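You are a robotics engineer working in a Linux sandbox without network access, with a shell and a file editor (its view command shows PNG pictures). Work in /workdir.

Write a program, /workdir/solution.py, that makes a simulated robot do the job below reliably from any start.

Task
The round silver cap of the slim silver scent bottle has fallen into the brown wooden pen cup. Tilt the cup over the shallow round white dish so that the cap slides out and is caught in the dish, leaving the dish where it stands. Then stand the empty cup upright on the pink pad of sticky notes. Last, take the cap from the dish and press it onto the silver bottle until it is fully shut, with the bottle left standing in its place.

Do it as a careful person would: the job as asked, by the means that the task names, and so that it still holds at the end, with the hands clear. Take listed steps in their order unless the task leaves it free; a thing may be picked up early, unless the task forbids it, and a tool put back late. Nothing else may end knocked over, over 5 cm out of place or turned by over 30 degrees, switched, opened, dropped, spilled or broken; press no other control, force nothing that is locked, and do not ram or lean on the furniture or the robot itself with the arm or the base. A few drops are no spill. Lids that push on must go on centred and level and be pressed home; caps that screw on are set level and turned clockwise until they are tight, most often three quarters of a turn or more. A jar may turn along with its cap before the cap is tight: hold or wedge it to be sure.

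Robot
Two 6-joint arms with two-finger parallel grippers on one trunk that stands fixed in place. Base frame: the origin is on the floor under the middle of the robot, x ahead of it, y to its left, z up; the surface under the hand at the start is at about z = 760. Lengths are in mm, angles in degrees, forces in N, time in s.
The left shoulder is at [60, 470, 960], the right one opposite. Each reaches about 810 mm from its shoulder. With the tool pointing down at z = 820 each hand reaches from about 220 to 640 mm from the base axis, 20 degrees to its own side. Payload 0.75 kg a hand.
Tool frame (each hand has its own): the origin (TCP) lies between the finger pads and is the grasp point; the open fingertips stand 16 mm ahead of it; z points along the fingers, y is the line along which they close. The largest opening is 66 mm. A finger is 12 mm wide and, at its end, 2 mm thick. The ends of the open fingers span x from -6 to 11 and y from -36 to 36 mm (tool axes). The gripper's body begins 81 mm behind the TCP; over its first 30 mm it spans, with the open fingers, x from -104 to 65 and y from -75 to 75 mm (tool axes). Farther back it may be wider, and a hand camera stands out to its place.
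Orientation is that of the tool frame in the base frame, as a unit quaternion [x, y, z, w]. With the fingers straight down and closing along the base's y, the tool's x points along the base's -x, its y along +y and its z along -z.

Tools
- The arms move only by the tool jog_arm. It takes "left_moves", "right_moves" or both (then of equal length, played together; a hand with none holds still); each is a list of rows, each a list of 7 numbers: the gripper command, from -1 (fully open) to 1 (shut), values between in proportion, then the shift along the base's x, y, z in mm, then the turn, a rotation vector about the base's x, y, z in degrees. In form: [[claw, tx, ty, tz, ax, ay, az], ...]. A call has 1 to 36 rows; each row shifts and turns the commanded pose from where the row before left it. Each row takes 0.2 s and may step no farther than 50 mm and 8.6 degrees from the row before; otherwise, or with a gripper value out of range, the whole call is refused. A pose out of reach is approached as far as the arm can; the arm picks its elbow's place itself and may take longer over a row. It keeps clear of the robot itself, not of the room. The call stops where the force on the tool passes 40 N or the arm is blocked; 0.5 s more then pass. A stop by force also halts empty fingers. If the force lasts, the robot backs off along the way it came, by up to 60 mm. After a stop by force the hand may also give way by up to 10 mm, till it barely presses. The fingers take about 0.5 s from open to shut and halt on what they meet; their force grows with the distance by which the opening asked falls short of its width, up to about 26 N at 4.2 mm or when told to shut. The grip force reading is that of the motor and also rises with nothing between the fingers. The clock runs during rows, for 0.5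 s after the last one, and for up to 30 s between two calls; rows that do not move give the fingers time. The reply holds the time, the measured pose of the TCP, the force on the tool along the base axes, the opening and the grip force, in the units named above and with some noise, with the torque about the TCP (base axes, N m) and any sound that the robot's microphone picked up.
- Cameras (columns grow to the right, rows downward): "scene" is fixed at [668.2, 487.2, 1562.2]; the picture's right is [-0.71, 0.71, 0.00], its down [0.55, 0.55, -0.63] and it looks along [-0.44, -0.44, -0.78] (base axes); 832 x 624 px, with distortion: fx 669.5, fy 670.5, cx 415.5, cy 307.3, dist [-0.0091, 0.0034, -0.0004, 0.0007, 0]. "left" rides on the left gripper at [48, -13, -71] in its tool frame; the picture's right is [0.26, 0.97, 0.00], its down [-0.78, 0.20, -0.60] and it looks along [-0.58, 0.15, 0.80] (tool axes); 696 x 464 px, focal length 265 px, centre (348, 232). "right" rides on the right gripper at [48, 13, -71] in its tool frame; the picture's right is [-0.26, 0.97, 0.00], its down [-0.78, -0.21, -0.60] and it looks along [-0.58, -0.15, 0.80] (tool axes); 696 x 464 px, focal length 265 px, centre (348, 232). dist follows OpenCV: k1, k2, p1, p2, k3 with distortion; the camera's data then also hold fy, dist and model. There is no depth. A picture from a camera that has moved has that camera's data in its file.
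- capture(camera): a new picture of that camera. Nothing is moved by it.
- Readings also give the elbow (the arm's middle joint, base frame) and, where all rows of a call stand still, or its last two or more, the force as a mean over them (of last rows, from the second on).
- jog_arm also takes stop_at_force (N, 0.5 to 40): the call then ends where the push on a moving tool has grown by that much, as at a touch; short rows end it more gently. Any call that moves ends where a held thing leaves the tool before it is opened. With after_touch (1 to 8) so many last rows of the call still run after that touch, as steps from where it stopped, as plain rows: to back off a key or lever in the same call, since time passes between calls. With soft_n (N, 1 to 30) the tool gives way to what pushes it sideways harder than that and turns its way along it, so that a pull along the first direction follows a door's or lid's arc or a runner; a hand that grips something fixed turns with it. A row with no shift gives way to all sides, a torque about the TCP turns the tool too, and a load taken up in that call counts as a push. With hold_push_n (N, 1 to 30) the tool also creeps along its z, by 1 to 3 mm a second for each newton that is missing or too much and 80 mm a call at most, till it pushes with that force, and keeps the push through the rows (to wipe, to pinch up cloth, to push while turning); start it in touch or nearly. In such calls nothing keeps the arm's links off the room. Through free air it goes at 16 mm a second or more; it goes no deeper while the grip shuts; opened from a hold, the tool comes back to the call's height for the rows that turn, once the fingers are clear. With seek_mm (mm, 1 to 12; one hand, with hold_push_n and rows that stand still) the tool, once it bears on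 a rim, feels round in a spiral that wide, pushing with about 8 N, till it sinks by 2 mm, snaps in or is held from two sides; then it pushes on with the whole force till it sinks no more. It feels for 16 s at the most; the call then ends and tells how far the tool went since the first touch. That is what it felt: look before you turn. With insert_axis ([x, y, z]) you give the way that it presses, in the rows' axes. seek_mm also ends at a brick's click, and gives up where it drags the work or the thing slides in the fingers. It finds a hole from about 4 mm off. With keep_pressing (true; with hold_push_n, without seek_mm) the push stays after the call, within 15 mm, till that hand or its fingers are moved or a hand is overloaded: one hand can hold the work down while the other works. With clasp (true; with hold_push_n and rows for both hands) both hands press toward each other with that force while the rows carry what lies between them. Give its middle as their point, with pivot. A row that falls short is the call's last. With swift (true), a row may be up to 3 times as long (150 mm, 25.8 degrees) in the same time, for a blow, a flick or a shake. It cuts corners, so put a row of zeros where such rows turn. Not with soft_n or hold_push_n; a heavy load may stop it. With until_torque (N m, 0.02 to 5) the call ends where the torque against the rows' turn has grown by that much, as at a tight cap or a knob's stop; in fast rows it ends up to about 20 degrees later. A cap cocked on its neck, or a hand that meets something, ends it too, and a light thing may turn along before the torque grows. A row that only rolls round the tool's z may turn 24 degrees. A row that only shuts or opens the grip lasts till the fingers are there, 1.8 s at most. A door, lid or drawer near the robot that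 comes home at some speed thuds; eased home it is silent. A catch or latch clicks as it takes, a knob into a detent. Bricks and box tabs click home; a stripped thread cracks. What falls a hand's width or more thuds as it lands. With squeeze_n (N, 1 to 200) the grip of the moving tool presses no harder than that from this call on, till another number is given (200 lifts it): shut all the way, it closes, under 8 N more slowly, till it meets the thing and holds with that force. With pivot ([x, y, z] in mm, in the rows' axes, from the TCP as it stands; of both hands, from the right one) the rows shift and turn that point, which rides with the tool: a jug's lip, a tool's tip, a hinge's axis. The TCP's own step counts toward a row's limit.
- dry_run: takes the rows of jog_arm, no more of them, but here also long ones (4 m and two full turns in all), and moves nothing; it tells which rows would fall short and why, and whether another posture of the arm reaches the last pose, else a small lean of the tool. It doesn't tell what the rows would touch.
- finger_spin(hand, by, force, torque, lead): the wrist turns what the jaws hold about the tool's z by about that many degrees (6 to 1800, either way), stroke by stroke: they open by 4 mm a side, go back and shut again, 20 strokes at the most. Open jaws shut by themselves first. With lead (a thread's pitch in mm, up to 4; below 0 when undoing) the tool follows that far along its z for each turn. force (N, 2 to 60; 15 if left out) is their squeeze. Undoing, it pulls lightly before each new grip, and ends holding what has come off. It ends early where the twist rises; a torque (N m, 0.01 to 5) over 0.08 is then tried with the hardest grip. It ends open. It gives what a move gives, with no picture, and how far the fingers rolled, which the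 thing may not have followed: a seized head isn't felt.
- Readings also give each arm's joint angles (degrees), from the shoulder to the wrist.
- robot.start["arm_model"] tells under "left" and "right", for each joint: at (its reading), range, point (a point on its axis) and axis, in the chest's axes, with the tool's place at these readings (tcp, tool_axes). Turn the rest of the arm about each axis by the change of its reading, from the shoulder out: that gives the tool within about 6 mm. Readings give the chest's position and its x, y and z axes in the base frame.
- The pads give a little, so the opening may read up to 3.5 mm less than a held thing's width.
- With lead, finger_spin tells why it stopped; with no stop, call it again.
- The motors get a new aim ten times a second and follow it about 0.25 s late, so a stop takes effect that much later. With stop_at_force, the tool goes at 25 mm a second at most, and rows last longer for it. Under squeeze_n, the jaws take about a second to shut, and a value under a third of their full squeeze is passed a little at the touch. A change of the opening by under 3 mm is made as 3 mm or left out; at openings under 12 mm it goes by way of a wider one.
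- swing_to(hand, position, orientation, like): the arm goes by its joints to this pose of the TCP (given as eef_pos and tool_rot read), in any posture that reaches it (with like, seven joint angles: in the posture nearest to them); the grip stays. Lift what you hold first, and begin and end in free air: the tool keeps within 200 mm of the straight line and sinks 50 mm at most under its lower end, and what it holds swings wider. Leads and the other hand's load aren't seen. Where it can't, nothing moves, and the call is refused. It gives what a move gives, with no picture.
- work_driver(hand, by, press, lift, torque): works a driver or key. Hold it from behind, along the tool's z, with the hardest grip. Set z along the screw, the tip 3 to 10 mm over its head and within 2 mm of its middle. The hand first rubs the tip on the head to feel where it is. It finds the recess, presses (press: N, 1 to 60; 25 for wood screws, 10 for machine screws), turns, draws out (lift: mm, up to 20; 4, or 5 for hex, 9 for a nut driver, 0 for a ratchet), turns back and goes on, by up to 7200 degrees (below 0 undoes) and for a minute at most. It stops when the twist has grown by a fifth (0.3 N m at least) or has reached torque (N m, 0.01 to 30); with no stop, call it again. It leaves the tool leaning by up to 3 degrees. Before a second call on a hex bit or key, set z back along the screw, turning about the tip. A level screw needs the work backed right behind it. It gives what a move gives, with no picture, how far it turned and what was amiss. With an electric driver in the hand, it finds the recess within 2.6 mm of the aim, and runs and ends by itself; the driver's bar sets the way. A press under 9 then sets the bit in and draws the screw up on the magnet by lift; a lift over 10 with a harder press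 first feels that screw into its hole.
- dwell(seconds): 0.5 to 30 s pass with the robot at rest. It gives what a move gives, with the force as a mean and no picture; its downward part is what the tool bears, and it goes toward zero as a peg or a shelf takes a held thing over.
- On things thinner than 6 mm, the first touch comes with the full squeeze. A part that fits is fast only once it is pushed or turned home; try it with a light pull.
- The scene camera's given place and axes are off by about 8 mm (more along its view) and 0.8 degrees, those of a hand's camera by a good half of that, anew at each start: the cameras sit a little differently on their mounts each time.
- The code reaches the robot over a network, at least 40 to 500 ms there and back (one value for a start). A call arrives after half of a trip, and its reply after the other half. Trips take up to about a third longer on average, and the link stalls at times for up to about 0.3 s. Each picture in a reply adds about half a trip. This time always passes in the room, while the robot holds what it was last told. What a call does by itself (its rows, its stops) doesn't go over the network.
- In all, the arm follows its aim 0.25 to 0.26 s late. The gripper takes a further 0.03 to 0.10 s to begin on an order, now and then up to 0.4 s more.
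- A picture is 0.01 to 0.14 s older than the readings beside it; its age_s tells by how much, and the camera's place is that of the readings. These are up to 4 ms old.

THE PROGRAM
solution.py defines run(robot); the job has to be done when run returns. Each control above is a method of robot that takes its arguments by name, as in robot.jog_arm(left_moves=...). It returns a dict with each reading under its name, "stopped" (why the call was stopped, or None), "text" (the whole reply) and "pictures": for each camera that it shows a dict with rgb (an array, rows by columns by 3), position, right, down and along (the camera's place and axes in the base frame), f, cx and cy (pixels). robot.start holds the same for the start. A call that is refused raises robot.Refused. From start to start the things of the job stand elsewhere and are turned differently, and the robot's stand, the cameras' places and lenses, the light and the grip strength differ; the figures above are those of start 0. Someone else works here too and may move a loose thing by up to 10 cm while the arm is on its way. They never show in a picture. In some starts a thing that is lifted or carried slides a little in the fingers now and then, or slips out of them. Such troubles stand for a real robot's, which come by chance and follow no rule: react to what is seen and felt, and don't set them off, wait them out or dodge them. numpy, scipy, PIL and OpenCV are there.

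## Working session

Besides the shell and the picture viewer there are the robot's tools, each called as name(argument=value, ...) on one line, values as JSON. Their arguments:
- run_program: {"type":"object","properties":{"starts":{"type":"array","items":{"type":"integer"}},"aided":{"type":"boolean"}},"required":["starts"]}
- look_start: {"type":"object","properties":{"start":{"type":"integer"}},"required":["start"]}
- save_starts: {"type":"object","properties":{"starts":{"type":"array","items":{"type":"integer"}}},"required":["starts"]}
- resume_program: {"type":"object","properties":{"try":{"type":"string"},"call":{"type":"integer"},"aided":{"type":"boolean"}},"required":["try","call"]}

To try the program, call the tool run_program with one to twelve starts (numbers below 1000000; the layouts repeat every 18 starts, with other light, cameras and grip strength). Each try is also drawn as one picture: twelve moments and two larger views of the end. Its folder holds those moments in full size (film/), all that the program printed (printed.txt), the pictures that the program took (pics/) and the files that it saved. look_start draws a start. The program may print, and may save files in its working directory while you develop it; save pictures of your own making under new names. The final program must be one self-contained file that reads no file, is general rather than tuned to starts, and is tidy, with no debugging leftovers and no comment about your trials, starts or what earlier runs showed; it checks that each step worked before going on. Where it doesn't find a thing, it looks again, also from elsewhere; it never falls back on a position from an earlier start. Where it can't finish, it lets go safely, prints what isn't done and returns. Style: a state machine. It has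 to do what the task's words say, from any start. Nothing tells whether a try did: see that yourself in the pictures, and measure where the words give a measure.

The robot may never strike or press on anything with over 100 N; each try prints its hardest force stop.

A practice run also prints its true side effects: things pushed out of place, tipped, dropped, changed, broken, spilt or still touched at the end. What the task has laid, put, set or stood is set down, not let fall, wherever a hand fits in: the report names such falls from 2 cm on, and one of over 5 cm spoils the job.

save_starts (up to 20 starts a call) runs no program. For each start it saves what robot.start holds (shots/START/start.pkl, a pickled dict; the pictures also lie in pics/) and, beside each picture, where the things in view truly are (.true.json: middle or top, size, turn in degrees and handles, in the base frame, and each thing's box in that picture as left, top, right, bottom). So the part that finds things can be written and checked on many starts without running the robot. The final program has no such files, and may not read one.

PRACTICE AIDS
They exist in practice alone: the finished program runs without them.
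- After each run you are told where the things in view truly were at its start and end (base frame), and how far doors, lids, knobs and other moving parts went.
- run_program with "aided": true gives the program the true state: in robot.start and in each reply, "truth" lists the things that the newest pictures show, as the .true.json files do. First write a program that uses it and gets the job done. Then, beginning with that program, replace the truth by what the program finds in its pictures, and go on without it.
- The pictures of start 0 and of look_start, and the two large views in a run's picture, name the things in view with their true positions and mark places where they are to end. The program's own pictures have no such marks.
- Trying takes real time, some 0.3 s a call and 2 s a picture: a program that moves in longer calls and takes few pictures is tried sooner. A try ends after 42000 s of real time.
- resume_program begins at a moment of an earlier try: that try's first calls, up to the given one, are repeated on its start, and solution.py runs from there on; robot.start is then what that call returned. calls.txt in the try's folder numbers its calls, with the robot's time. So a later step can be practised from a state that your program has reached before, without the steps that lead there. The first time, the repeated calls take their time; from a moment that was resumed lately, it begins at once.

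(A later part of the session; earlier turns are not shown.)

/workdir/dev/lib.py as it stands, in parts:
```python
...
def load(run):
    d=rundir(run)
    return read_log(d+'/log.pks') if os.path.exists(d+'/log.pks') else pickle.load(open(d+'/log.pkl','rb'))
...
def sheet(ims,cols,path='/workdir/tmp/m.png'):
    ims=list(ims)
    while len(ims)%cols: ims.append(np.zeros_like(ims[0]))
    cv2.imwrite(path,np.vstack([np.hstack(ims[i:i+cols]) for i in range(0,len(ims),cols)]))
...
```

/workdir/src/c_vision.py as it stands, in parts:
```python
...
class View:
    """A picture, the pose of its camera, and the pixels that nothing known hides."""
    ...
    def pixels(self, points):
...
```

```bash
cd /workdir; cut -c1-220 runs/036_start2/dbg.txt
```

```text
-- begin 0 0.0
1 mount 1.36 [ 3.9 -1.9 -5.9] | 
3 mount 1.28 [-5.2 -1.3  4.8] | 
-- survey 4 8.9
5 moved [] | cup [422.0, 152.0, 812.0] t0 dish [495.0, 41.0, 772.0] t0 pad [561.0, 240.0, 765.0] t0 bottle [429.0, -139.0, 819.0] t0 cap [422.0, 152.0, 787.0] t0
5 find cup <1.21/1.00 [421.  152.5 764. ] h-154 t0> <0.36/1.00 [438.1 160.8 760.6] h-159 t0> | 
5 find dish <1.03/1.00 [493.8  39.3 759.4] h120 t0> <0.59/1.00 [512.4  49.4 760.9] h119 t0> | 
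5 find pad <0.99/1.00 [559.3 241.2 759.5] h-73 t0> <0.62/1.00 [578.  242.5 759.8] h18 t0> | 
5 find bottle <0.74/1.00 [ 427.1 -143.4  758.8] h-90 t1> <0.40/1.00 [557.9  60.  760.4] h136 t0> | 
-- reach_cup 5 8.9
5 plan left [ 38.  31. 128. -13. -36.   5.] spare 8 pitch 33  | 
10 moved [] | cup [422.0, 152.0, 812.0] t0 dish [495.0, 41.0, 772.0] t0 pad [561.0, 240.0, 765.0] t0 bottle [429.0, -139.0, 819.0] t0 cap [422.0, 152.0, 787.0] t0
-- take_cup 10 21.9
11 cup <1.21/0.90 [412.8 142.3 764. ] h133 t1> [ -8.2 -10.2   4. ] [-1.  -1.  -2.8] | cup [422.0, 152.0, 812.0] t0
14 cup <1.17/1.00 [413.5 142.9 763.6] h134 t2> [ 0.7  0.5 -0.4] [-0.1 -0.1 -0.7] | cup [422.0, 152.0, 812.0] t0
17 cup <1.09/1.00 [414.1 143.5 763.1] h144 t2> [ 0.6  0.6 -0.5] [ 0.2 -0.1  1.7] | cup [422.0, 152.0, 812.0] t0
20 cup <1.15/0.85 [414.7 144.4 762.9] h153 t1> [ 0.6  1.  -0.2] [ 0.3 -0.  -0. ] | cup [422.0, 152.0, 812.0] t0
24 load <1.21/0.66 [416.2 144.  782.2] h160 t1> [ 1.9  0.1 -0.6] [0.  0.3 0.4] 55.60 | cup [423.0, 151.0, 832.0] t0
-- reach_dish 24 33.9
24 plan left [ 37.  49.  88. 137.  65.  17.] spare 4 pitch -8  | 
28 load <1.15/0.65 [393.4 -46.7 858.3] h40 t50> [-0.1  0.5 -0.1] [-0.  -0.  -0.2] 55.60 | cup [432.0, -19.0, 896.0] t52
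29 moved [] | cup [432.0, -19.0, 896.0] t52 dish [495.0, 41.0, 772.0] t0 pad [561.0, 240.0, 765.0] t0 bottle [429.0, -139.0, 819.0] t0 cap [422.0, -27.0, 873.0] t56
-- pour 29 43.1
32 tilt 90 | cup [443.0, -28.0, 852.0] t92 cap [428.0, -48.0, 841.0] t99 dish [495.0, 41.0, 772.0] t0
37 tilt 130 | cup [494.0, -19.0, 872.0] t132 cap [428.0, -48.0, 841.0] t99 dish [495.0, 41.0, 772.0] t0
   [call 39 jog_arm None ['heard: thud'] ]
41 tilt 153 | cup [495.0, 8.0, 912.0] t156 cap [477.0, 55.0, 780.0] t90 dish [495.0, 41.0, 772.0] t0
43 load <1.16/0.67 [389.4 -44.9 884.7] h34 t50> [ 0.4 -0.6 -0.3] [0.1 0.5 0.2] 55.60 | cup [429.0, -21.0, 923.0] t52
-- check_dish 43 86.8
47 moved [] | cup [555.0, 244.0, 828.0] t3 dish [495.0, 41.0, 772.0] t0 pad [561.0, 240.0, 765.0] t0 bottle [429.0, -139.0, 819.0] t0 cap [477.0, 55.0, 780.0] t90
47 glitter 0.94 | cap [477.0, 55.0, 780.0] t90 dish [495.0, 41.0, 772.0] t0
-- reach_pad 47 92.7
47 plan left [ 32.  35. 112.  40. -29. -24.] spare 11 pitch 32 heading=-11 lean=0 | 
49 moved [] | cup [556.0, 240.0, 843.0] t3 dish [495.0, 41.0, 772.0] t0 pad [561.0, 240.0, 765.0] t0 bottle [429.0, -139.0, 819.0] t0 cap [477.0, 55.0, 780.0] t90
-- stand_cup 49 94.2
50 load <1.16/0.67 [551.2 233.4 794.7] h-18 t1> [-0.5 -0.  -0.2] [ 0.1 -0.  -0.1] 55.60 | cup [556.0, 239.0, 843.0] t3
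50 pad <1.12/0.26 [552.4 234.2 762.9] h-178 t1> | pad [561.0, 240.0, 765.0] t0 cup [556.0, 239.0, 843.0] t3
53 load <1.14/0.68 [552.3 234.3 792.5] h-174 t1> [0.2 0.2 0.6] [-0.2  0.1 -0.1] 55.60 | cup [555.0, 241.0, 841.0] t1
53 pad <1.23/0.27 [552.4 233.7 763.2] h-180 t1> | pad [561.0, 240.0, 765.0] t0 cup [555.0, 241.0, 841.0] t1
57 load <1.06/0.66 [551.4 232.7 780.1] h-177 t1> [-0.3  0.1 -0.2] [-0. -0.  0.] 55.60 | cup [554.0, 240.0, 828.0] t1
57 pad <1.16/0.36 [547.6 233.1 763.1] h-174 t1> | pad [561.0, 240.0, 765.0] t0 cup [554.0, 240.0, 828.0] t1
60 load <1.02/0.67 [546.7 233.3 776.4] h-170 t1> [ 0.2 -0.3 -0.2] [ 0.2 -0.1  0.1] 55.60 | cup [550.0, 240.0, 825.0] t1
60 pad <1.14/0.46 [545.6 232.6 763.3] h-158 t1> | pad [561.0, 240.0, 765.0] t0 cup [550.0, 240.0, 825.0] t1
64 stood <1.27/1.00 [546.6 230.  775.7] h-173 t2> [ 1.1 -2.6  2.4] 0.75 | cup [549.0, 238.0, 822.0] t0 pad [561.0, 240.0, 765.0] t0
-- find_cap 64 109.1
64 plan left [46. 38. 79. -0. 45. -0.] spare 35 pitch 72  | 
68 dish <0.90/0.84 [495.4  37.5 761.6] h-177 t2> | dish [495.0, 41.0, 772.0] t0
68 cap 0.94 <0.49/1.00 [486.   67.3 782.4] h-125 t89> | cap [477.0, 55.0, 780.0] t90
-- reach_cap 68 116.5
68 plan right [ 47.  52.  75.  67.  14. -62.] spare -3 pitch 41 opening=35 | 
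-- take_cap 72 137.2
73 cap <0.45/0.74 [471.3  61.8 783.5] h-125 t85> 0.36 | cap [477.0, 55.0, 780.0] t90
Setback in take_cap: the cap is not where it was.
-- recover 73 137.2
-- survey 76 147.5
77 moved [] | cup [549.0, 238.0, 822.0] t0 dish [495.0, 41.0, 772.0] t0 pad [561.0, 240.0, 765.0] t0 bottle [429.0, -139.0, 819.0] t0 cap [477.0, 55.0, 780.0] t90
-- find_cap 77 147.5
77 plan right [49. 49. 57.  0. 56.  0.] spare 35 pitch 72  | 
79 dish <0.78/0.70 [494.6  41.1 760.2] h121 t0> | dish [495.0, 41.0, 772.0] t0
79 cap 0.89 <0.59/0.82 [487.4  71.  778.7] h-123 t88> | cap [477.0, 55.0, 780.0] t90
-- reach_cap 79 155.4
79 plan right [ 47.  52.  74.  66.  15. -64.] spare -0 pitch 41 opening=35 | 
-- take_cap 81 164.2
82 cap <0.61/1.00 [481.3  76.9 778.6] h-123 t90> 0.67 | cap [477.0, 55.0, 780.0] t90
84 cap <0.52/1.00 [480.5  76.6 778.8] h-122 t89> 0.52 | cap [477.0, 55.0, 780.0] t90
86 cap <0.49/1.00 [480.3  75.  778.4] h-123 t87> 0.50 | cap [477.0, 55.0, 780.0] t90
88 cap <0.55/1.00 [481.   75.2 778.3] h-123 t88> 0.51 | cap [477.0, 55.0, 780.0] t90
94 load <0.63/0.79 [476.5  71.3 798.9] h-126 t65> [10.  -2.4  1.2] [ 5.6 21.2  3.2] 23.70 | cap [475.0, 57.0, 810.0] t89
-- reach_bottle 94 175.5
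-- lay_cap 94 175.5
94 plan right [ 52.  53.  66. -20.  23.   9.] spare 8 pitch 50 heading=220 dip=-30 | 
96 load <0.73/0.78 [506.3  50.8 820.5] h-139 t59> [-0.3 -0.2  0.2] [0.2 0.2 0.1] 23.70 | cap [499.0, 41.0, 831.0] t80
96 dish <0.77/0.60 [491.8  47.5 760.2] h-17 t1> | dish [492.0, 42.0, 772.0] t0
100 load <0.60/0.79 [504.8  57.1 795.6] h-143 t62> [ 0.1 -1.1 -1. ] [ 3.5 -1.1  1. ] 23.50 | cap [497.0, 48.0, 805.0] t80
100 dish <0.78/0.59 [489.4  45.8 761.1] h-69 t0> | dish [492.0, 42.0, 772.0] t0
103 load <0.74/0.79 [503.1  56.  784. ] h-139 t59> [-0.6 -0.3  0.1] [-0.6  0.3 -0.1] 23.50 | cap [495.0, 47.0, 794.0] t76
103 dish <0.86/0.54 [489.5  45.3 761.1] h-90 t0> | dish [492.0, 42.0, 772.0] t0
111 load <0.71/0.78 [501.7  57.4 780.3] h-140 t60> [-0.7 -0.2 -0. ] [-0.1 -0.2 -0.1] 23.50 | cap [494.0, 48.0, 790.0] t77
111 dish <0.87/0.54 [489.6  45.7 761.1] h-106 t1> | dish [492.0, 42.0, 772.0] t0
-- find_cap 114 201.4
114 plan right [50. 50. 56.  0. 56.  0.] spare 35 pitch 72  | 
116 dish <0.83/0.69 [492.4  42.2 760.2] h-81 t1> | dish [492.0, 42.0, 772.0] t0
116 cap 0.87 <0.49/1.00 [494.4  48.4 797.5] h3 t175> | cap [496.0, 48.0, 780.0] t90
-- reach_cap 116 204.3
116 plan right [ 56.  56.  66. -60.  25.  73.] spare 2 pitch 41 opening=42 | 
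-- take_cap 118 212.6
119 cap <0.35/1.00 [499.7  56.7 798.9] h-9 t176> 0.71 | cap [496.0, 48.0, 780.0] t90
121 cap <0.33/1.00 [499.   51.  797.7] h11 t179> 0.69 | cap [496.0, 48.0, 780.0] t90
124 cap <0.36/1.00 [499.9  46.7 797.2] h135 t178> 0.39 | cap [496.0, 48.0, 780.0] t90
Setback in take_cap: the cap is not where it was.
-- recover 124 217.9
-- survey 127 229.9
128 moved [] | cup [549.0, 238.0, 822.0] t0 dish [492.0, 42.0, 772.0] t0 pad [561.0, 240.0, 765.0] t0 bottle [429.0, -139.0, 819.0] t0 cap [496.0, 48.0, 780.0] t90
-- find_cap 128 229.9
128 plan right [50. 50. 56.  0. 56.  0.] spare 35 pitch 72  | 
130 dish <0.80/0.79 [493.6  43.3 760.1] h71 t1> | dish [492.0, 42.0, 772.0] t0
130 cap 0.90 <0.50/1.00 [489.5  41.8 779.9] h48 t92> | cap [496.0, 48.0, 780.0] t90
-- reach_cap 130 238.0
130 plan left [42. 57. 50.  1. 64. 90.] spare 2 pitch 80 opening=35 | 
-- take_cap 134 256.5
135 cap <0.20/1.00 [487.1  32.9 772.4] h48 t93> 1.02 | cap [496.0, 48.0, 780.0] t90
137 cap <0.25/1.00 [486.   33.2 775.1] h48 t96> 1.00 | cap [496.0, 48.0, 780.0] t90
139 cap <0.32/1.00 [487.3  33.6 775.2] h48 t99> 1.05 | cap [496.0, 48.0, 780.0] t90
141 cap <0.27/1.00 [486.4  33.6 773.7] h47 t100> 0.92 | cap [496.0, 48.0, 780.0] t90
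153 load <0.63/0.70 [473.4  37.  802.4] h49 t138> [  6.6  -4.  -23.5] [-1.5 38.3 -4.4] 21.10 | cap [482.0, 51.0, 784.0] t93
-- reach_bottle 153 273.2
-- lay_cap 153 273.2
153 plan left [ 53.  52.  67. -44.  45.  75.] spare 5 pitch 52 heading=0 dip=0 | 
155 load <0.55/0.73 [474.8  45.3 819.3] h-1 t91> [-0.7  0.3  1.1] [ 0.2 -0.9  0.4] 21.10 | cap [502.0, 53.0, 813.0] t138
155 dish <0.69/0.57 [500.4  35.4 761.2] h77 t4> | dish [495.0, 38.0, 772.0] t0
158 load <0.62/0.73 [482.2  36.2 802.5] h-0 t90> [-0.4  1.4  0.7] [ 0.1 -0.1  0.1] 21.10 | cap [508.0, 44.0, 797.0] t140
158 dish <0.85/0.56 [495.6  33.8 763.4] h88 t1> | dish [495.0, 38.0, 772.0] t0
165 load <0.54/0.82 [481.6  34.9 792.7] h0 t111> [-4.4  1.3  4.5] [ 0.8 21.   0.7] 21.20 | cap [501.0, 41.0, 790.0] t132
165 dish <0.70/0.66 [489.7  32.6 763.4] h81 t1> | dish [489.0, 38.0, 772.0] t0
173 load <0.43/0.86 [474.8  31.  791.4] h2 t106> [-5.6 -0.   0.9] [ 0.5 16.5  0.4] 21.10 | cap [491.0, 40.0, 793.0] t139
173 dish <0.70/0.84 [487.3  33.1 764. ] h7 t1> | dish [487.0, 41.0, 772.0] t0
-- find_cap 176 306.8
176 plan left [45. 37. 80. -0. 45. -0.] spare 35 pitch 72  | 
178 dish <0.89/0.74 [487.6  38.3 760.5] h-161 t3> | dish [487.0, 41.0, 772.0] t0
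178 cap 0.91 <0.83/0.67 [476.1  40.1 807.3] h7 t178> | cap [478.0, 42.0, 787.0] t180
-- reach_cap 178 313.2
178 plan right [  55.   56.   55.  -18.   43. -145.] spare 6 pitch 61 opening=35 | 
-- take_cap 181 331.2
182 cap <1.05/1.00 [476.8  44.5 806.4] h-38 t179> 0.42 | cap [478.0, 42.0, 787.0] t180
186 cap <1.12/1.00 [476.5  44.6 806.9] h-114 t179> 0.37 | cap [478.0, 42.0, 787.0] t180
192 cap <1.03/1.00 [476.3  44.5 806.2] h-61 t179> 0.27 | cap [478.0, 42.0, 787.0] t180
196 cap <0.99/0.94 [476.4  44.6 806.5] h-58 t179> 0.18 | cap [478.0, 42.0, 787.0] t180
201 load <1.16/0.69 [478.2  45.  838.2] h161 t179> [ 0.6  0.6 -0.8] [1.1 0.3 0.7] 23.80 | cap [480.0, 43.0, 819.0] t180
-- reach_bottle 201 348.3
-- lay_cap 201 348.3
201 plan right [ 42.  56.  63.  51.  34. -77.] spare 6 pitch 45 heading=80 dip=15 | 
203 load <1.14/0.70 [486.4  22.9 847.9] h80 t108> [-0.4  0.   0.1] [-0.6  0.2 -0.3] 23.80 | cap [494.0, 38.0, 844.0] t108
203 dish <0.83/0.52 [482.2  43.9 757.7] h-15 t4> | dish [487.0, 41.0, 772.0] t0
209 load <1.10/0.70 [478.5  25.1 805.4] h80 t105> [ 0.4 -0.1  0.1] [-0.3 -0.1 -0.2] 23.80 | cap [487.0, 40.0, 803.0] t105
209 dish <0.67/0.68 [482.3  46.1 758.7] h31 t3> | dish [487.0, 41.0, 772.0] t0
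212 load <0.99/0.70 [478.9  27.2 793.5] h81 t105> [-0.5 -0.2  0.2] [-0.7  0.6 -0.4] 23.80 | cap [488.0, 42.0, 791.0] t105
212 dish <0.73/0.66 [482.1  46.2 759. ] h34 t2> | dish [487.0, 41.0, 772.0] t0
214 load <1.06/0.70 [479.2  27.2 791.6] h80 t105> [ 0.5  0.4 -0.6] [0.2 0.  0.1] 23.80 | cap [488.0, 42.0, 789.0] t104
214 dish <0.77/0.67 [481.7  46.6 759.2] h31 t1> | dish [487.0, 41.0, 772.0] t0
-- find_cap 217 373.9
217 plan right [50. 48. 59.  0. 55.  0.] spare 35 pitch 72  | 
219 dish <0.81/0.67 [487.4  43.  759.7] h-87 t1> | dish [487.0, 42.0, 772.0] t0
219 cap 0.92 <0.63/1.00 [482.3  19.9 780.6] h77 t92> | cap [487.0, 38.0, 780.0] t90
-- reach_cap 219 377.8
219 plan left [ 36.  55.  58.  29.  58. 100.] spare -0 pitch 63 opening=42 | 
-- take_cap 223 397.4
224 cap <0.42/1.00 [482.7  20.1 776.9] h79 t91> 1.06 | cap [487.0, 38.0, 780.0] t90
231 cap <0.47/1.00 [482.1  20.1 777.2] h78 t89> 0.98 | cap [487.0, 39.0, 780.0] t90
234 cap <0.47/1.00 [481.9  19.5 777.3] h79 t88> 1.01 | cap [487.0, 39.0, 780.0] t90
236 cap <0.58/1.00 [482.   19.3 779.1] h79 t88> 0.99 | cap [487.0, 39.0, 780.0] t90
240 load <0.54/0.74 [480.8  18.3 806.9] h78 t88> [-0.3  0.2  1.2] [-0.3 -0.4  0.5] 23.90 | cap [486.0, 38.0, 809.0] t90
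-- reach_bottle 240 412.2
240 plan left [ 67.  50.  64. -81.  29.  95.] spare 61 pitch 25 heading=-35 | 
242 load <0.64/0.74 [395.9 -84.  893.1] h-35 t20> [ 0.2 -0.4 -0.3] [ 0.1 -0.5 -0.2] 23.90 | cap [407.0, -83.0, 908.0] t22
242 bottle <0.87/0.93 [ 427.  -145.8  764.4] h-144 t1> [-29.6  63.   12. ] | [-22.  56. 129.] t22 b0
-- post_watcher 242 418.6
242 plan right [  17.   16.  119. -111.  -51.   61.] spare 9 pitch 40  | 
247 post <0.69/0.98 [ 423.9 -136.9  756.6] h-1 t1> | 
-- bring_cap_over 247 428.6
249 load <0.55/0.73 [ 417.9 -123.3  905.3] h-41 t17> [-0.4 -0.1 -0.1] [-0.2 -0.1  0.5] 23.90 | cap [429.0, -122.0, 920.0] t19
249 bottle <0.77/0.77 [ 427.6 -144.7  765. ] h-166 t1> [-7.8 21.9 23.5] | [  0.  17. 141.] t19 b0
250 cross <0.38/0.77 [ 421.6 -119.   896. ] h-34 t18> <0.68/0.98 [ 424.  -136.8  756.5] h2 t1> -2.69 [-5.5 20.4 23.5] | [  0.  17. 141.] t19 b0
-- hook_cap 250 430.9
253 load <0.54/0.74 [ 431.7 -147.6  891.5] h-38 t16> [0.3 0.2 1.1] [ 0.2 -1.3 -0.3] 23.90 | cap [442.0, -146.0, 906.0] t19
253 bottle <0.78/0.69 [ 427.7 -143.5  764.5] h-152 t1> [ 5.6 -3.2 10.1] | [ 13.  -7. 127.] t19 b0
254 cross <0.41/0.76 [ 434.7 -141.8  882.3] h-33 t18> <0.66/0.98 [ 424.3 -136.4  756.6] h-6 t1> -2.51 [ 7.9 -4.3 10.1] | [ 13.  -7. 127.] t19 b0
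256 load <0.52/0.73 [ 430.7 -145.1  880.7] h-42 t16> [-0.2 -0.3 -1. ] [-0.4 -0.1  0.7] 23.90 | cap [441.0, -144.0, 895.0] t21
256 bottle <0.66/0.65 [ 428.6 -145.6  762.7] h166 t1> [3.6 0.1 1.2] | [ 12.  -5. 116.] t21 b0
257 cross <0.48/0.77 [ 433.4 -139.4  871.4] h-38 t20> <0.73/0.82 [ 424.9 -133.7  755.7] h-67 t2> -4.03 [ 7.2 -1.7  1.2] | [ 12.  -5. 116.] t21 b0
262 load <0.54/0.74 [ 426.2 -144.2  881. ] h-41 t15> [-0.1 -0.2 -0.1] [ 0.1 -0.1 -0.1] 23.90 | cap [437.0, -142.0, 895.0] t20
    4.3,0.2,10.1(0) 6.0,1.9,1.2(0) 5.2,1.7,1.2(1) 3.2,1.2,1.3(3) 2.9,1.1,1.3(4)
262 hooked [ 2.7 -0.7  1.6] [0. 0. 0.] | [ 10.  -4. 116.] t20 b2
264 load <0.56/0.74 [ 426.7 -144.8  887.1] h-39 t17> [0.  0.2 0.4] [ 0.3  0.7 -0.6] 23.90 | cap [437.0, -144.0, 901.0] t22
264 bottle <0.66/0.70 [ 429.2 -143.7  764.7] h-160 t1> [ 0.3 -0.   5.7] | [  8.  -5. 122.] t22 b0
265 cross <0.46/0.73 [ 429.2 -138.1  878.1] h-40 t21> <0.72/0.89 [ 425.4 -131.9  755.8] h-73 t2> -2.10 [ 2.2 -0.9  5.7] | [  8.  -5. 122.] t22 b0
-- reach_bottle 265 443.3
265 plan left [ 55.  47.  69.  84.  15. -91.] spare 61 pitch 27 heading=289 | 
270 load <0.70/0.74 [430.9 -81.  899.5] h-67 t17> [ 0.  -0.   0.2] [ 0.   0.7 -0.1] 23.90 | cap [437.0, -85.0, 918.0] t20
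270 bottle <0.84/0.89 [ 429.2 -140.2  759.6] h-116 t2> [ 3.6 63.5 23.2] | [  8.  54. 139.] t20 b0
-- post_watcher 270 458.3
270 plan right [ 61.   1. 139.  80. -26. -55.] spare 10 pitch 40  | 
275 post <0.62/1.00 [ 430.  -126.2  764.8] h-142 t5> | 
-- bring_cap_over 275 468.9
278 load <0.73/0.75 [ 436.8 -122.7  899.5] h-74 t18> [-0.2  0.  -0.1] [ 0.4 -0.4 -0.8] 23.90 | cap [442.0, -126.0, 917.0] t21
278 bottle <0.77/0.77 [ 429.5 -140.9  761. ] h-127 t2> [ 9.5 21.  21.8] | [ 13.  13. 138.] t21 b0
279 cross <0.40/0.75 [ 434.3 -113.5  900.8] h-76 t22> <0.64/1.00 [ 430.  -125.4  764.8] h-138 t5> -2.77 [10.4 18.4 21.8] | [ 13.  12. 137.] t21 b0
-- hook_cap 279 472.1
   [call 281 jog_arm stopped in row 2 (left hand): the force on the tool passed its limit at 40 N (the readings are from after the stop); the commanded pose is now the measured one [] ]
Setback in hook_cap: the left arm was stopped (stopped in row 2 (left hand): the force on the tool passed its limit at 40 N (the readings are from after the stop); the commanded pose is now the measured one).
-- recover 281 475.9
-- survey 288 498.0
289 find cup <0.53/1.00 [584.9 266.6 760.4] h-43 t2> <0.52/1.00 [538.5 231.  759.4] h-54 t2> | 
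289 moved ['cup'] | cup [558.0, 231.0, 801.0] t87 dish [487.0, 42.0, 772.0] t0 pad [562.0, 240.0, 765.0] t0 bottle [429.0, -139.0, 819.0] t0 cap [283.0, 466.0, 1056.0] t53
-- reach_bottle 289 498.0
289 plan left [ 64.  47.  70. -86.  15.  93.] spare 61 pitch 26 heading=-47 | 
291 load <0.66/0.73 [402.7 -74.8 873.8] h-49 t20> [ 0.2 -0.5 -0.1] [-0.2  1.2  0.4] 23.90 | cap [413.0, -75.0, 889.0] t23
291 bottle <0.85/0.82 [ 426. -146.  764.] h-167 t1> [-21.2  71.7  -6.9] | [-16.  64. 110.] t23 b0
-- post_watcher 291 506.1
291 plan right [ 22.   9. 130. -96. -36.  60.] spare 6 pitch 40  | 
296 post <0.64/1.00 [ 425.3 -136.   758.1] h-32 t1> | 
-- bring_cap_over 296 516.0
298 load <0.61/0.74 [ 422.1 -124.   904.8] h-50 t17> [0.2 0.3 0.1] [-0.   0.5 -0. ] 23.90 | cap [431.0, -124.0, 920.0] t20
298 bottle <0.89/0.76 [ 428.2 -144.5  764.7] h176 t2> [-2.8 20.2 23.4] | [  2.  15. 141.] t20 b0
299 cross <0.41/0.76 [ 425.7 -117.3  897.8] h-52 t20> <0.62/1.00 [ 425.2 -135.7  758.1] h-27 t1> -1.76 [-1.6 19.  23.4] | [  2.  15. 141.] t20 b0
-- hook_cap 299 518.6
303 load <0.67/0.74 [ 427.6 -147.1  891.3] h-54 t16> [-0.3  0.7 -0.3] [-0.3 -0.5  0.7] 23.90 | cap [437.0, -147.0, 907.0] t19
303 bottle <0.88/0.74 [ 427.  -144.   764.7] h-173 t1> [ 2.8 -2.8  9.8] | [  8.  -8. 128.] t19 b0
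304 cross <0.42/0.74 [ 430.9 -141.2  884. ] h-57 t17> <0.61/1.00 [ 425.4 -135.2  757.9] h-29 t1> -2.25 [ 4.6 -4.1  9.8] | [  8.  -8. 128.] t19 b0
307 load <0.65/0.75 [ 425.5 -143.   889.1] h-55 t15> [-0.3  0.1 -0.8] [-0.1 -0.6  0.1] 23.90 | cap [435.0, -143.0, 904.0] t19
307 bottle <0.82/0.72 [ 427.1 -144.   764.9] h-177 t1> [1.2 1.1 7.4] | [  6.  -4. 125.] t19 b0
308 cross <0.38/0.70 [ 427.9 -134.9  882.2] h-52 t17> <0.64/0.93 [ 425.6 -134.7  757.8] h-38 t1> 0.18 [1.1 1.2 7.4] | [  6.  -4. 125.] t19 b0
312 load <0.62/0.73 [ 426.3 -143.5  889.8] h-53 t14> [-0.3 -0.2  0.4] [ 0.2 -0.4 -0.4] 23.90 | cap [435.0, -143.0, 905.0] t18
    3.2,-1.9,14.3(0) 3.2,-0.7,9.8(0) 2.4,-0.1,8.9(0) -2.3,0.6,7.4(0) -2.7,0.6,7.9(2) -2.5,0.8,7.9(3)
312 hooked [1.9 0.8 8.1] [-0.9  1.   0. ] | [  6.  -4. 126.] t18 b0
314 load <0.62/0.73 [ 429.1 -148.2  909.5] h-53 t13> [-0.3 -0.4  0.2] [ 0.1 -1.3 -0.2] 23.90 | cap [438.0, -148.0, 925.0] t18
314 bottle <0.90/0.47 [ 423.8 -142.2  765.1] h-58 t1> [ 4.3 -4.4 27.6] | [  9.  -9. 146.] t18 b0
315 cross <0.34/0.77 [ 431.6 -142.8  901.9] h-49 t15> <0.62/1.00 [ 425.9 -134.5  757.9] h-68 t1> -2.05 [ 5.9 -5.6 27.6] | [  9.  -9. 146.] t18 b0
-- reach_bottle 315 530.6
315 plan left [ 63.  47.  69. -80.  14.  88.] spare 61 pitch 27 heading=-47 | 
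320 load <0.66/0.74 [407.3 -83.1 899.4] h-49 t17> [0.4 0.2 0.8] [-0.1  0.3  0.2] 23.90 | cap [417.0, -83.0, 915.0] t22
320 bottle <0.88/0.90 [ 426.8 -145.   763. ] h-99 t1> [-19.1  64.5  19.6] | [-12.  56. 136.] t22 b0
-- post_watcher 320 542.6
320 plan right [  17.   16.  119. -111.  -51.   61.] spare 18 pitch 40  | 
325 post <0.67/0.97 [ 424.  -137.7  756.8] h9 t2> | 
-- bring_cap_over 325 552.4
328 load <0.69/0.74 [ 424.4 -126.1  903.5] h-50 t18> [-0.1  0.4  0. ] [ 0.   0.3 -0.1] 23.90 | cap [433.0, -127.0, 919.0] t23
328 bottle <0.85/0.77 [ 428.8 -143.9  763.9] h-166 t1> [-2.  18.4 22.8] | [  4.  12. 140.] t23 b0
329 cross <0.49/0.78 [ 426.3 -121.2  895.2] h-45 t22> <0.69/0.96 [ 423.8 -138.6  756.7] h25 t2> -0.76 [-1.5 17.9 22.8] | [  4.  12. 140.] t23 b0
-- hook_cap 329 555.5
   [call 331 jog_arm stopped in row 2 (left hand): the force on the tool passed its limit at 40 N (the readings are from after the stop); the commanded pose is now the measured one [] ]
Setback in hook_cap: the left arm was stopped (stopped in row 2 (left hand): the force on the tool passed its limit at 40 N (the readings are from after the stop); the commanded pose is now the measured one).
-- recover 331 559.1
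   [call 337 jog_arm stopped in row 4 (left hand): the force on the tool passed its limit at 40 N (the readings are from after the stop); the commanded pose is now the measured one [] ]
-- survey 337 572.6
338 moved [] | cup [558.0, 231.0, 801.0] t87 dish [487.0, 42.0, 772.0] t0 pad [562.0, 240.0, 765.0] t0 bottle [429.0, -139.0, 819.0] t0 cap [461.0, -123.0, 909.0] t24
-- reach_bottle 338 572.6
338 plan left [ 55.  47.  70.  84.  15. -91.] spare 62 pitch 27 heading=289 | 
   [call 339 jog_arm stopped in row 8 (left hand): the force on the tool passed its limit at 40 N (the readings are from after the stop); the commanded pose is now the measured one [] ]
Setback in reach_bottle: the left arm was stopped (stopped in row 8 (left hand): the force on the tool passed its limit at 40 N (the readings are from after the stop); the commanded pose is now the measured one).
-- recover 339 575.1
-- survey 341 584.1
342 moved [] | cup [558.0, 231.0, 801.0] t87 dish [487.0, 42.0, 772.0] t0 pad [562.0, 240.0, 765.0] t0 bottle [429.0, -139.0, 819.0] t0 cap [284.0, 462.0, 1084.0] t50
-- reach_bottle 342 584.1
342 plan left [ 55.  47.  70.  84.  15. -91.] spare 62 pitch 27 heading=289 | 
344 load <0.60/0.74 [427.7 -72.9 874. ] h-69 t20> [-0.6 -0.4 -0.8] [-0.1  0.4  0.1] 23.90 | cap [434.0, -77.0, 891.0] t23
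344 bottle <0.79/0.62 [ 429.2 -143.9  761.5] h131 t3> [ 2.3 66.6 -4.2] | [  5.  62. 112.] t23 b0
-- post_watcher 344 591.4
344 plan right [ 61.   1. 139.  80. -26. -55.] spare 9 pitch 40  | 
349 post <0.61/1.00 [ 430.9 -126.4  764.5] h-142 t4> | 
-- bring_cap_over 349 602.6
353 load <0.67/0.75 [ 432.4 -115.5  900. ] h-73 t16> [ 1.  -0.1 -0.4] [ 0.3  1.  -0.6] 23.90 | cap [438.0, -119.0, 918.0] t18
353 bottle <0.70/0.78 [ 429.2 -142.3  760.8] h-145 t1> [ 5.4 28.3 22.4] | [  9.  20. 139.] t18 b0
354 cross <0.39/0.75 [ 431.2 -106.5  902.4] h-75 t18> <0.66/1.00 [ 430.5 -125.6  764.6] h-138 t5> -3.16 [ 6.4 25.4 22.4] | [  9.  20. 139.] t18 b0
-- hook_cap 354 606.7
   [call 356 jog_arm stopped in row 3 (left hand): the force on the tool passed its limit at 40 N (the readings are from after the stop); the commanded pose is now the measured one [] ]
Setback in hook_cap: the left arm was stopped (stopped in row 3 (left hand): the force on the tool passed its limit at 40 N (the readings are from after the stop); the commanded pose is now the measured one).
-- recover 356 611.2
-- survey 364 635.2
365 moved [] | cup [558.0, 231.0, 801.0] t87 dish [487.0, 42.0, 772.0] t0 pad [562.0, 240.0, 765.0] t0 bottle [429.0, -139.0, 819.0] t0 cap [283.0, 464.0, 1081.0] t51
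-- reach_bottle 365 635.2
Giving up: reach_bottle has been tried too often.
365 plan left [  52.   51.   65.  -26.   51. -114.] spare 3 pitch 65 heading=180 dip=0 | 
367 load <0.69/0.74 [502.   50.5 809.4] h-179 t89> [-0.   0.3  1.1] [ 0.2  0.7 -0.4] 23.90 | cap [485.0, 55.0, 807.0] t89
367 dish <0.74/0.65 [487.1  36.4 766.1] h136 t2> | dish [487.0, 42.0, 772.0] t0
372 load <0.74/0.75 [505.3  36.2 807.5] h-180 t89> [-0.3 -0.  -0.2] [-0.1 -1.1  0.1] 23.90 | cap [489.0, 41.0, 805.0] t90
372 dish <0.79/0.63 [485.8  37.1 762.9] h142 t2> | dish [487.0, 42.0, 772.0] t0
375 load <0.73/0.74 [505.8  37.3 794.1] h179 t91> [ 0.3 -0.3 -1.1] [-0.5  0.9  0.9] 23.90 | cap [490.0, 43.0, 790.0] t91
375 dish <0.83/0.64 [484.7  37.1 762.8] h174 t4> | dish [487.0, 42.0, 772.0] t0
378 load <0.74/0.75 [503.9  37.2 785.9] h-180 t90> [ 0.2  0.4 -0.2] [ 0.1  0.2 -0.3] 23.90 | cap [488.0, 42.0, 782.0] t90
378 dish <0.79/0.68 [484.5  36.6 763. ] h-176 t5> | dish [487.0, 42.0, 772.0] t0
Done: tilting the cap out of the cup into the dish
Done: standing the cup on the pad
Not done: pressing the cap home on the bottle
```

View /workdir/runs/036_start2/film.png

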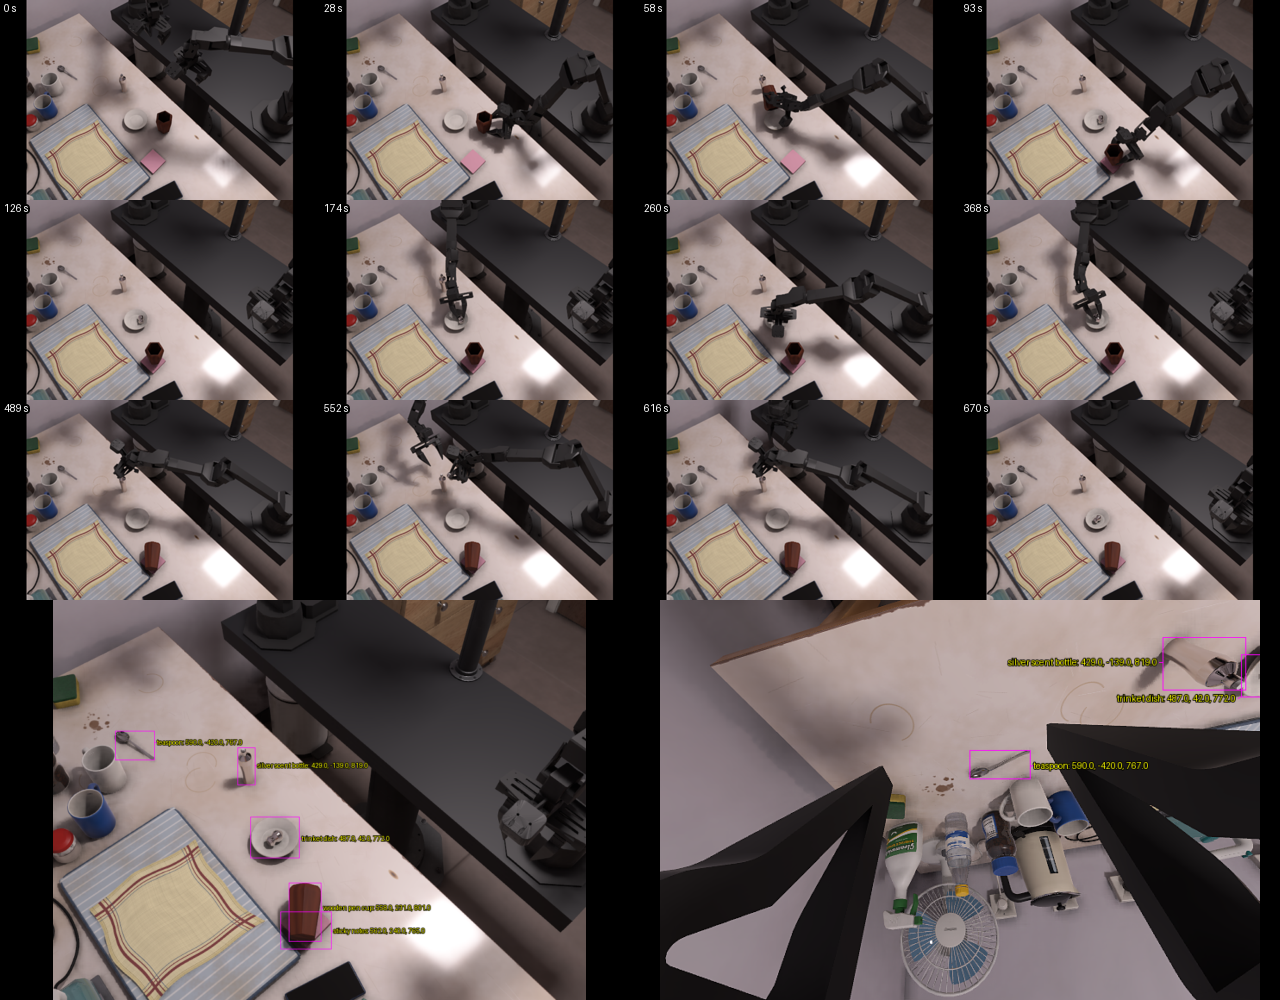

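```bash
cd /workdir; cat dev/lib.py dev/spy.py dev/mont.py; ls runs/036_start2 runs/036_start2/pics | head -30; sed -n '266,272p;280,290p' runs/036_start2/calls.txt | cut -c1-200
```

```text
import sys,glob,pickle,json,types,time,os
import numpy as np, cv2
np.set_printoptions(suppress=True,linewidth=200,precision=2)
def source(): return ''.join(open(f).read() for f in sorted(glob.glob('/workdir/src/[a-z]_*.py')))
S=types.ModuleType('S'); exec(compile(source(),'src','exec'),S.__dict__); S.note=lambda *a:None
globals().update({k:v for k,v in S.__dict__.items() if not k.startswith('__')})
def rundir(run):
    r,_,s=str(run).partition('_'); return glob.glob(f'/workdir/runs/{int(r):03d}_'+(f'start{s}' if s else '*'))[0]
from spy import Spy,read_log
def load(run):
    d=rundir(run)
    return read_log(d+'/log.pks') if os.path.exists(d+'/log.pks') else pickle.load(open(d+'/log.pkl','rb'))
def shot(s):
    d=pickle.load(open(f'/workdir/shots/{s}/start.pkl','rb'))
    return d,{t['name']:t for c in('left','right','scene') for t in json.load(open(f'/workdir/shots/{s}/pics/000_{c}.true.json'))['things']}
S_NAMES=S.NAMES if hasattr(S,'NAMES') else None
NAMES=dict(cup='wooden pen cup',dish='trinket dish',pad='sticky notes',bottle='silver scent bottle',cap='silver bottle cap')
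def tpose(t): return pose([*t['centre'][:2],t['foot_top_z'][0]],about_z(t['yaw']))
def draw(view,items,at=None,z=3,w=400,h=400,text='',gamma=1):
    im=np.clip(255*(view.image[:,:,::-1]/255)**gamma,0,255).astype(np.uint8); im[view.free==0]//=2
    c=view.pixels(np.array(at,float)) if at is not None else np.array(im.shape[1::-1])/2
    o=np.array([w/2,h/2])-c*z; im=cv2.warpAffine(im,np.c_[np.eye(2)*z,o],(w,h),flags=cv2.INTER_CUBIC)
    for k,(sh,f) in enumerate(items):
        _,u,_=view.outline(sh,f)
        for a in u[view.shows(u)]: cv2.circle(im,tuple(((a*z+o)*16).astype(int)),14,[(0,255,0),(0,0,255),(255,128,0),(0,255,255)][k%4],-1,cv2.LINE_AA,4)
    cv2.putText(im,text,(4,16),0,.5,(0,255,255),1,cv2.LINE_AA); return im
def sheet(ims,cols,path='/workdir/tmp/m.png'):
    ims=list(ims)
    while len(ims)%cols: ims.append(np.zeros_like(ims[0]))
    cv2.imwrite(path,np.vstack([np.hstack(ims[i:i+cols]) for i in range(0,len(ims),cols)]))
def tool_of(read,h): return pose(read[h+'_eef_pos'],Rotation.from_quat(read[h+'_tool_rot']).as_matrix())
def mount_of(start,h):
    v=View(start['pictures'][h]); T=tool_of(start,h); F=Fingers(start[h+'_gripper_width'])
    pr=Prior(T,5,.5); best=None
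    for c in sweep(v,F,[shifted(T,d*unit(T[:3,3]-v.eye)) for d in(-10,-6,-3,0,3,6,10)],35,3):
        c=refine([v],F,c,pr); a=v.agreement(F,c)[0]
        if best is None or a>best[0]: best=(a,c)
    return T,best[1],best[0]
def hand_view(l,corr):
    h=l['cam']; T=tool_of(l['read'],h); v=View(l['pic']); v.camera=T@corr@inverse(T)@v.camera
    for w in Fingers(l['read'][h+'_gripper_width']).wedges: v.hide(carry(T,w))
    return v
"""Wraps the robot so that every call and picture is logged (development only)."""
import pickle,numpy as np,cv2,os
class Spy:
    def __init__(s,robot):
        s._r=robot; s.start=robot.start; s.Refused=robot.Refused; s.truth={}; s.tag=''; s.last=robot.start; s.n=0; s.calls=0; s.f=open('log.pks','wb'); s.note(robot.start)
        if 'left_eef_pos' in s.start:
            for c,p in s.start.get('pictures',{}).items(): s.dump(c,p,s.start)
    def note(s,r):
        for t in r.get('truth') or []: s.truth[t['name']]=t
    def dump(s,c,p,r):
        q=dict(p); q['rgb']=cv2.imencode('.png',np.asarray(p['rgb']),[cv2.IMWRITE_PNG_COMPRESSION,1])[1]
        pickle.dump(dict(tag=s.tag,cam=c,pic=q,truth=r.get('truth'),call=s.calls,read={k:v for k,v in s.last.items() if k not in('pictures','truth','text')}),s.f); s.f.flush(); s.n+=1
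    def __getattr__(s,name):
        def f(**kw):
            try: r=getattr(s._r,name)(**kw)
            except s.Refused as e:
                print('   [REFUSED',name,e,np.round(kw.get('like',0),1),']'); raise
            s.note(r); s.calls+=1
            if name=='capture': s.dump(kw['camera'],r['pictures'][kw['camera']],r)
            elif 'left_eef_pos' in r: s.last=r
            snd=[l for l in r['text'].split('\n') if any(w in l.lower() for w in('sound','heard','click','thud','microph'))]
            if snd or r.get('stopped'): print('   [call',s.calls,name,r.get('stopped'),snd,']')
            return r
        return f
def read_log(path):
    out=[]
    with open(path,'rb') as f:
        while True:
            try: l=pickle.load(f)
            except Exception: break
            l['pic']['rgb']=cv2.imdecode(l['pic']['rgb'],1); out.append(l)
    return out
from lib import *
def grid(ims,cols,w=660):
    out=[]
    for im in ims:
        s=min(w/im.shape[1],w*2/3/im.shape[0]); t=cv2.resize(im,None,fx=s,fy=s,interpolation=cv2.INTER_AREA if s<1 else cv2.INTER_CUBIC)
        c=np.zeros((int(w*2/3)+1,w+1,3),np.uint8); c[:t.shape[0],:t.shape[1]]=t; out.append(c)
    while len(out)%cols: out.append(np.zeros_like(out[0]))
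    return np.vstack([np.hstack(out[i:i+cols]) for i in range(0,len(out),cols)])
if __name__=='__main__':
    # usage: mont.py cols RUN[_start]:python-filter ...   (filter on i, tag, cam, n)
    cols=int(sys.argv[1]); ims=[]
    for a in sys.argv[2:]:
        r,e=a.split(':',1); L=load(r)
        for i,l in enumerate(L):
            if eval(e,dict(i=i,tag=l['tag'],cam=l['cam'],n=len(L))):
                im=np.ascontiguousarray(l['pic']['rgb'][:,:,::-1]); cv2.putText(im,f"{r} {i} {l['tag']}",(5,22),0,0.8,(0,255,0),2); ims.append(im)
    cv2.imwrite('/workdir/tmp/m.png',grid(ims,cols,min(696,1800//cols)))
runs/036_start2:
calls.txt
dbg.txt
film
film.png
log.pks
pics
printed.txt
solution.py

runs/036_start2/pics:
000_left.json
000_left.png
000_right.json
000_right.png
000_scene.json
000_scene.png
001_left.json
001_left.png
003_right.json
003_right.png
006_scene.json
006_scene.png
013_scene.json
013_scene.png
014_left.json
014_left.png
017_left.json
017_left.png
021_left.json
266 447.1 s jog_arm
267 448.4 s swing_to
268 452.5 s jog_arm
269 458.3 s jog_arm
270 458.4 s capture
271 463.1 s jog_arm
272 464.4 s swing_to
280 474.7 s jog_arm
281 475.9 s jog_arm
282 477.1 s jog_arm
283 479.6 s jog_arm
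284 483.2 s jog_arm
285 484.5 s swing_to
286 488.9 s jog_arm
287 496.8 s jog_arm
288 498.0 s jog_arm
289 498.1 s capture
290 506.1 s jog_arm
```

```bash
cd /workdir/dev; cat > t30.py <<'E'
from lib import *
L=load('36_2'); ims=[]
for i,l in enumerate(L):
    if l['call'] in (68,73,79,94,116,130,135,219) :
        T={t['name']:t for t in l['truth'] or []}; c=T.get('silver bottle cap')
        if l['call']==68: print(c)
        im=l['pic']['rgb'][:,:,::-1]; b=c['boxes'][l['cam']] if 'boxes' in c else None
        v=View(l['pic']); at=np.array(c['centre'],float)
        p=v.pixels(at); s=60 if l['call']!=94 else 110
        ims.append(cv2.resize(cv2.getRectSubPix(np.ascontiguousarray(im),(2*s,2*s),tuple(map(float,p))),(400,400),interpolation=cv2.INTER_CUBIC))
sheet(ims,4)
E
python3 t30.py
```

```text
{'name': 'silver bottle cap', 'centre': [477.0, 55.0, 780.0], 'size': [25.0, 25.0, 38.0], 'yaw': -32.0, 'tilt': 90, 'foot_top_z': [765.0, 796.0]}
```

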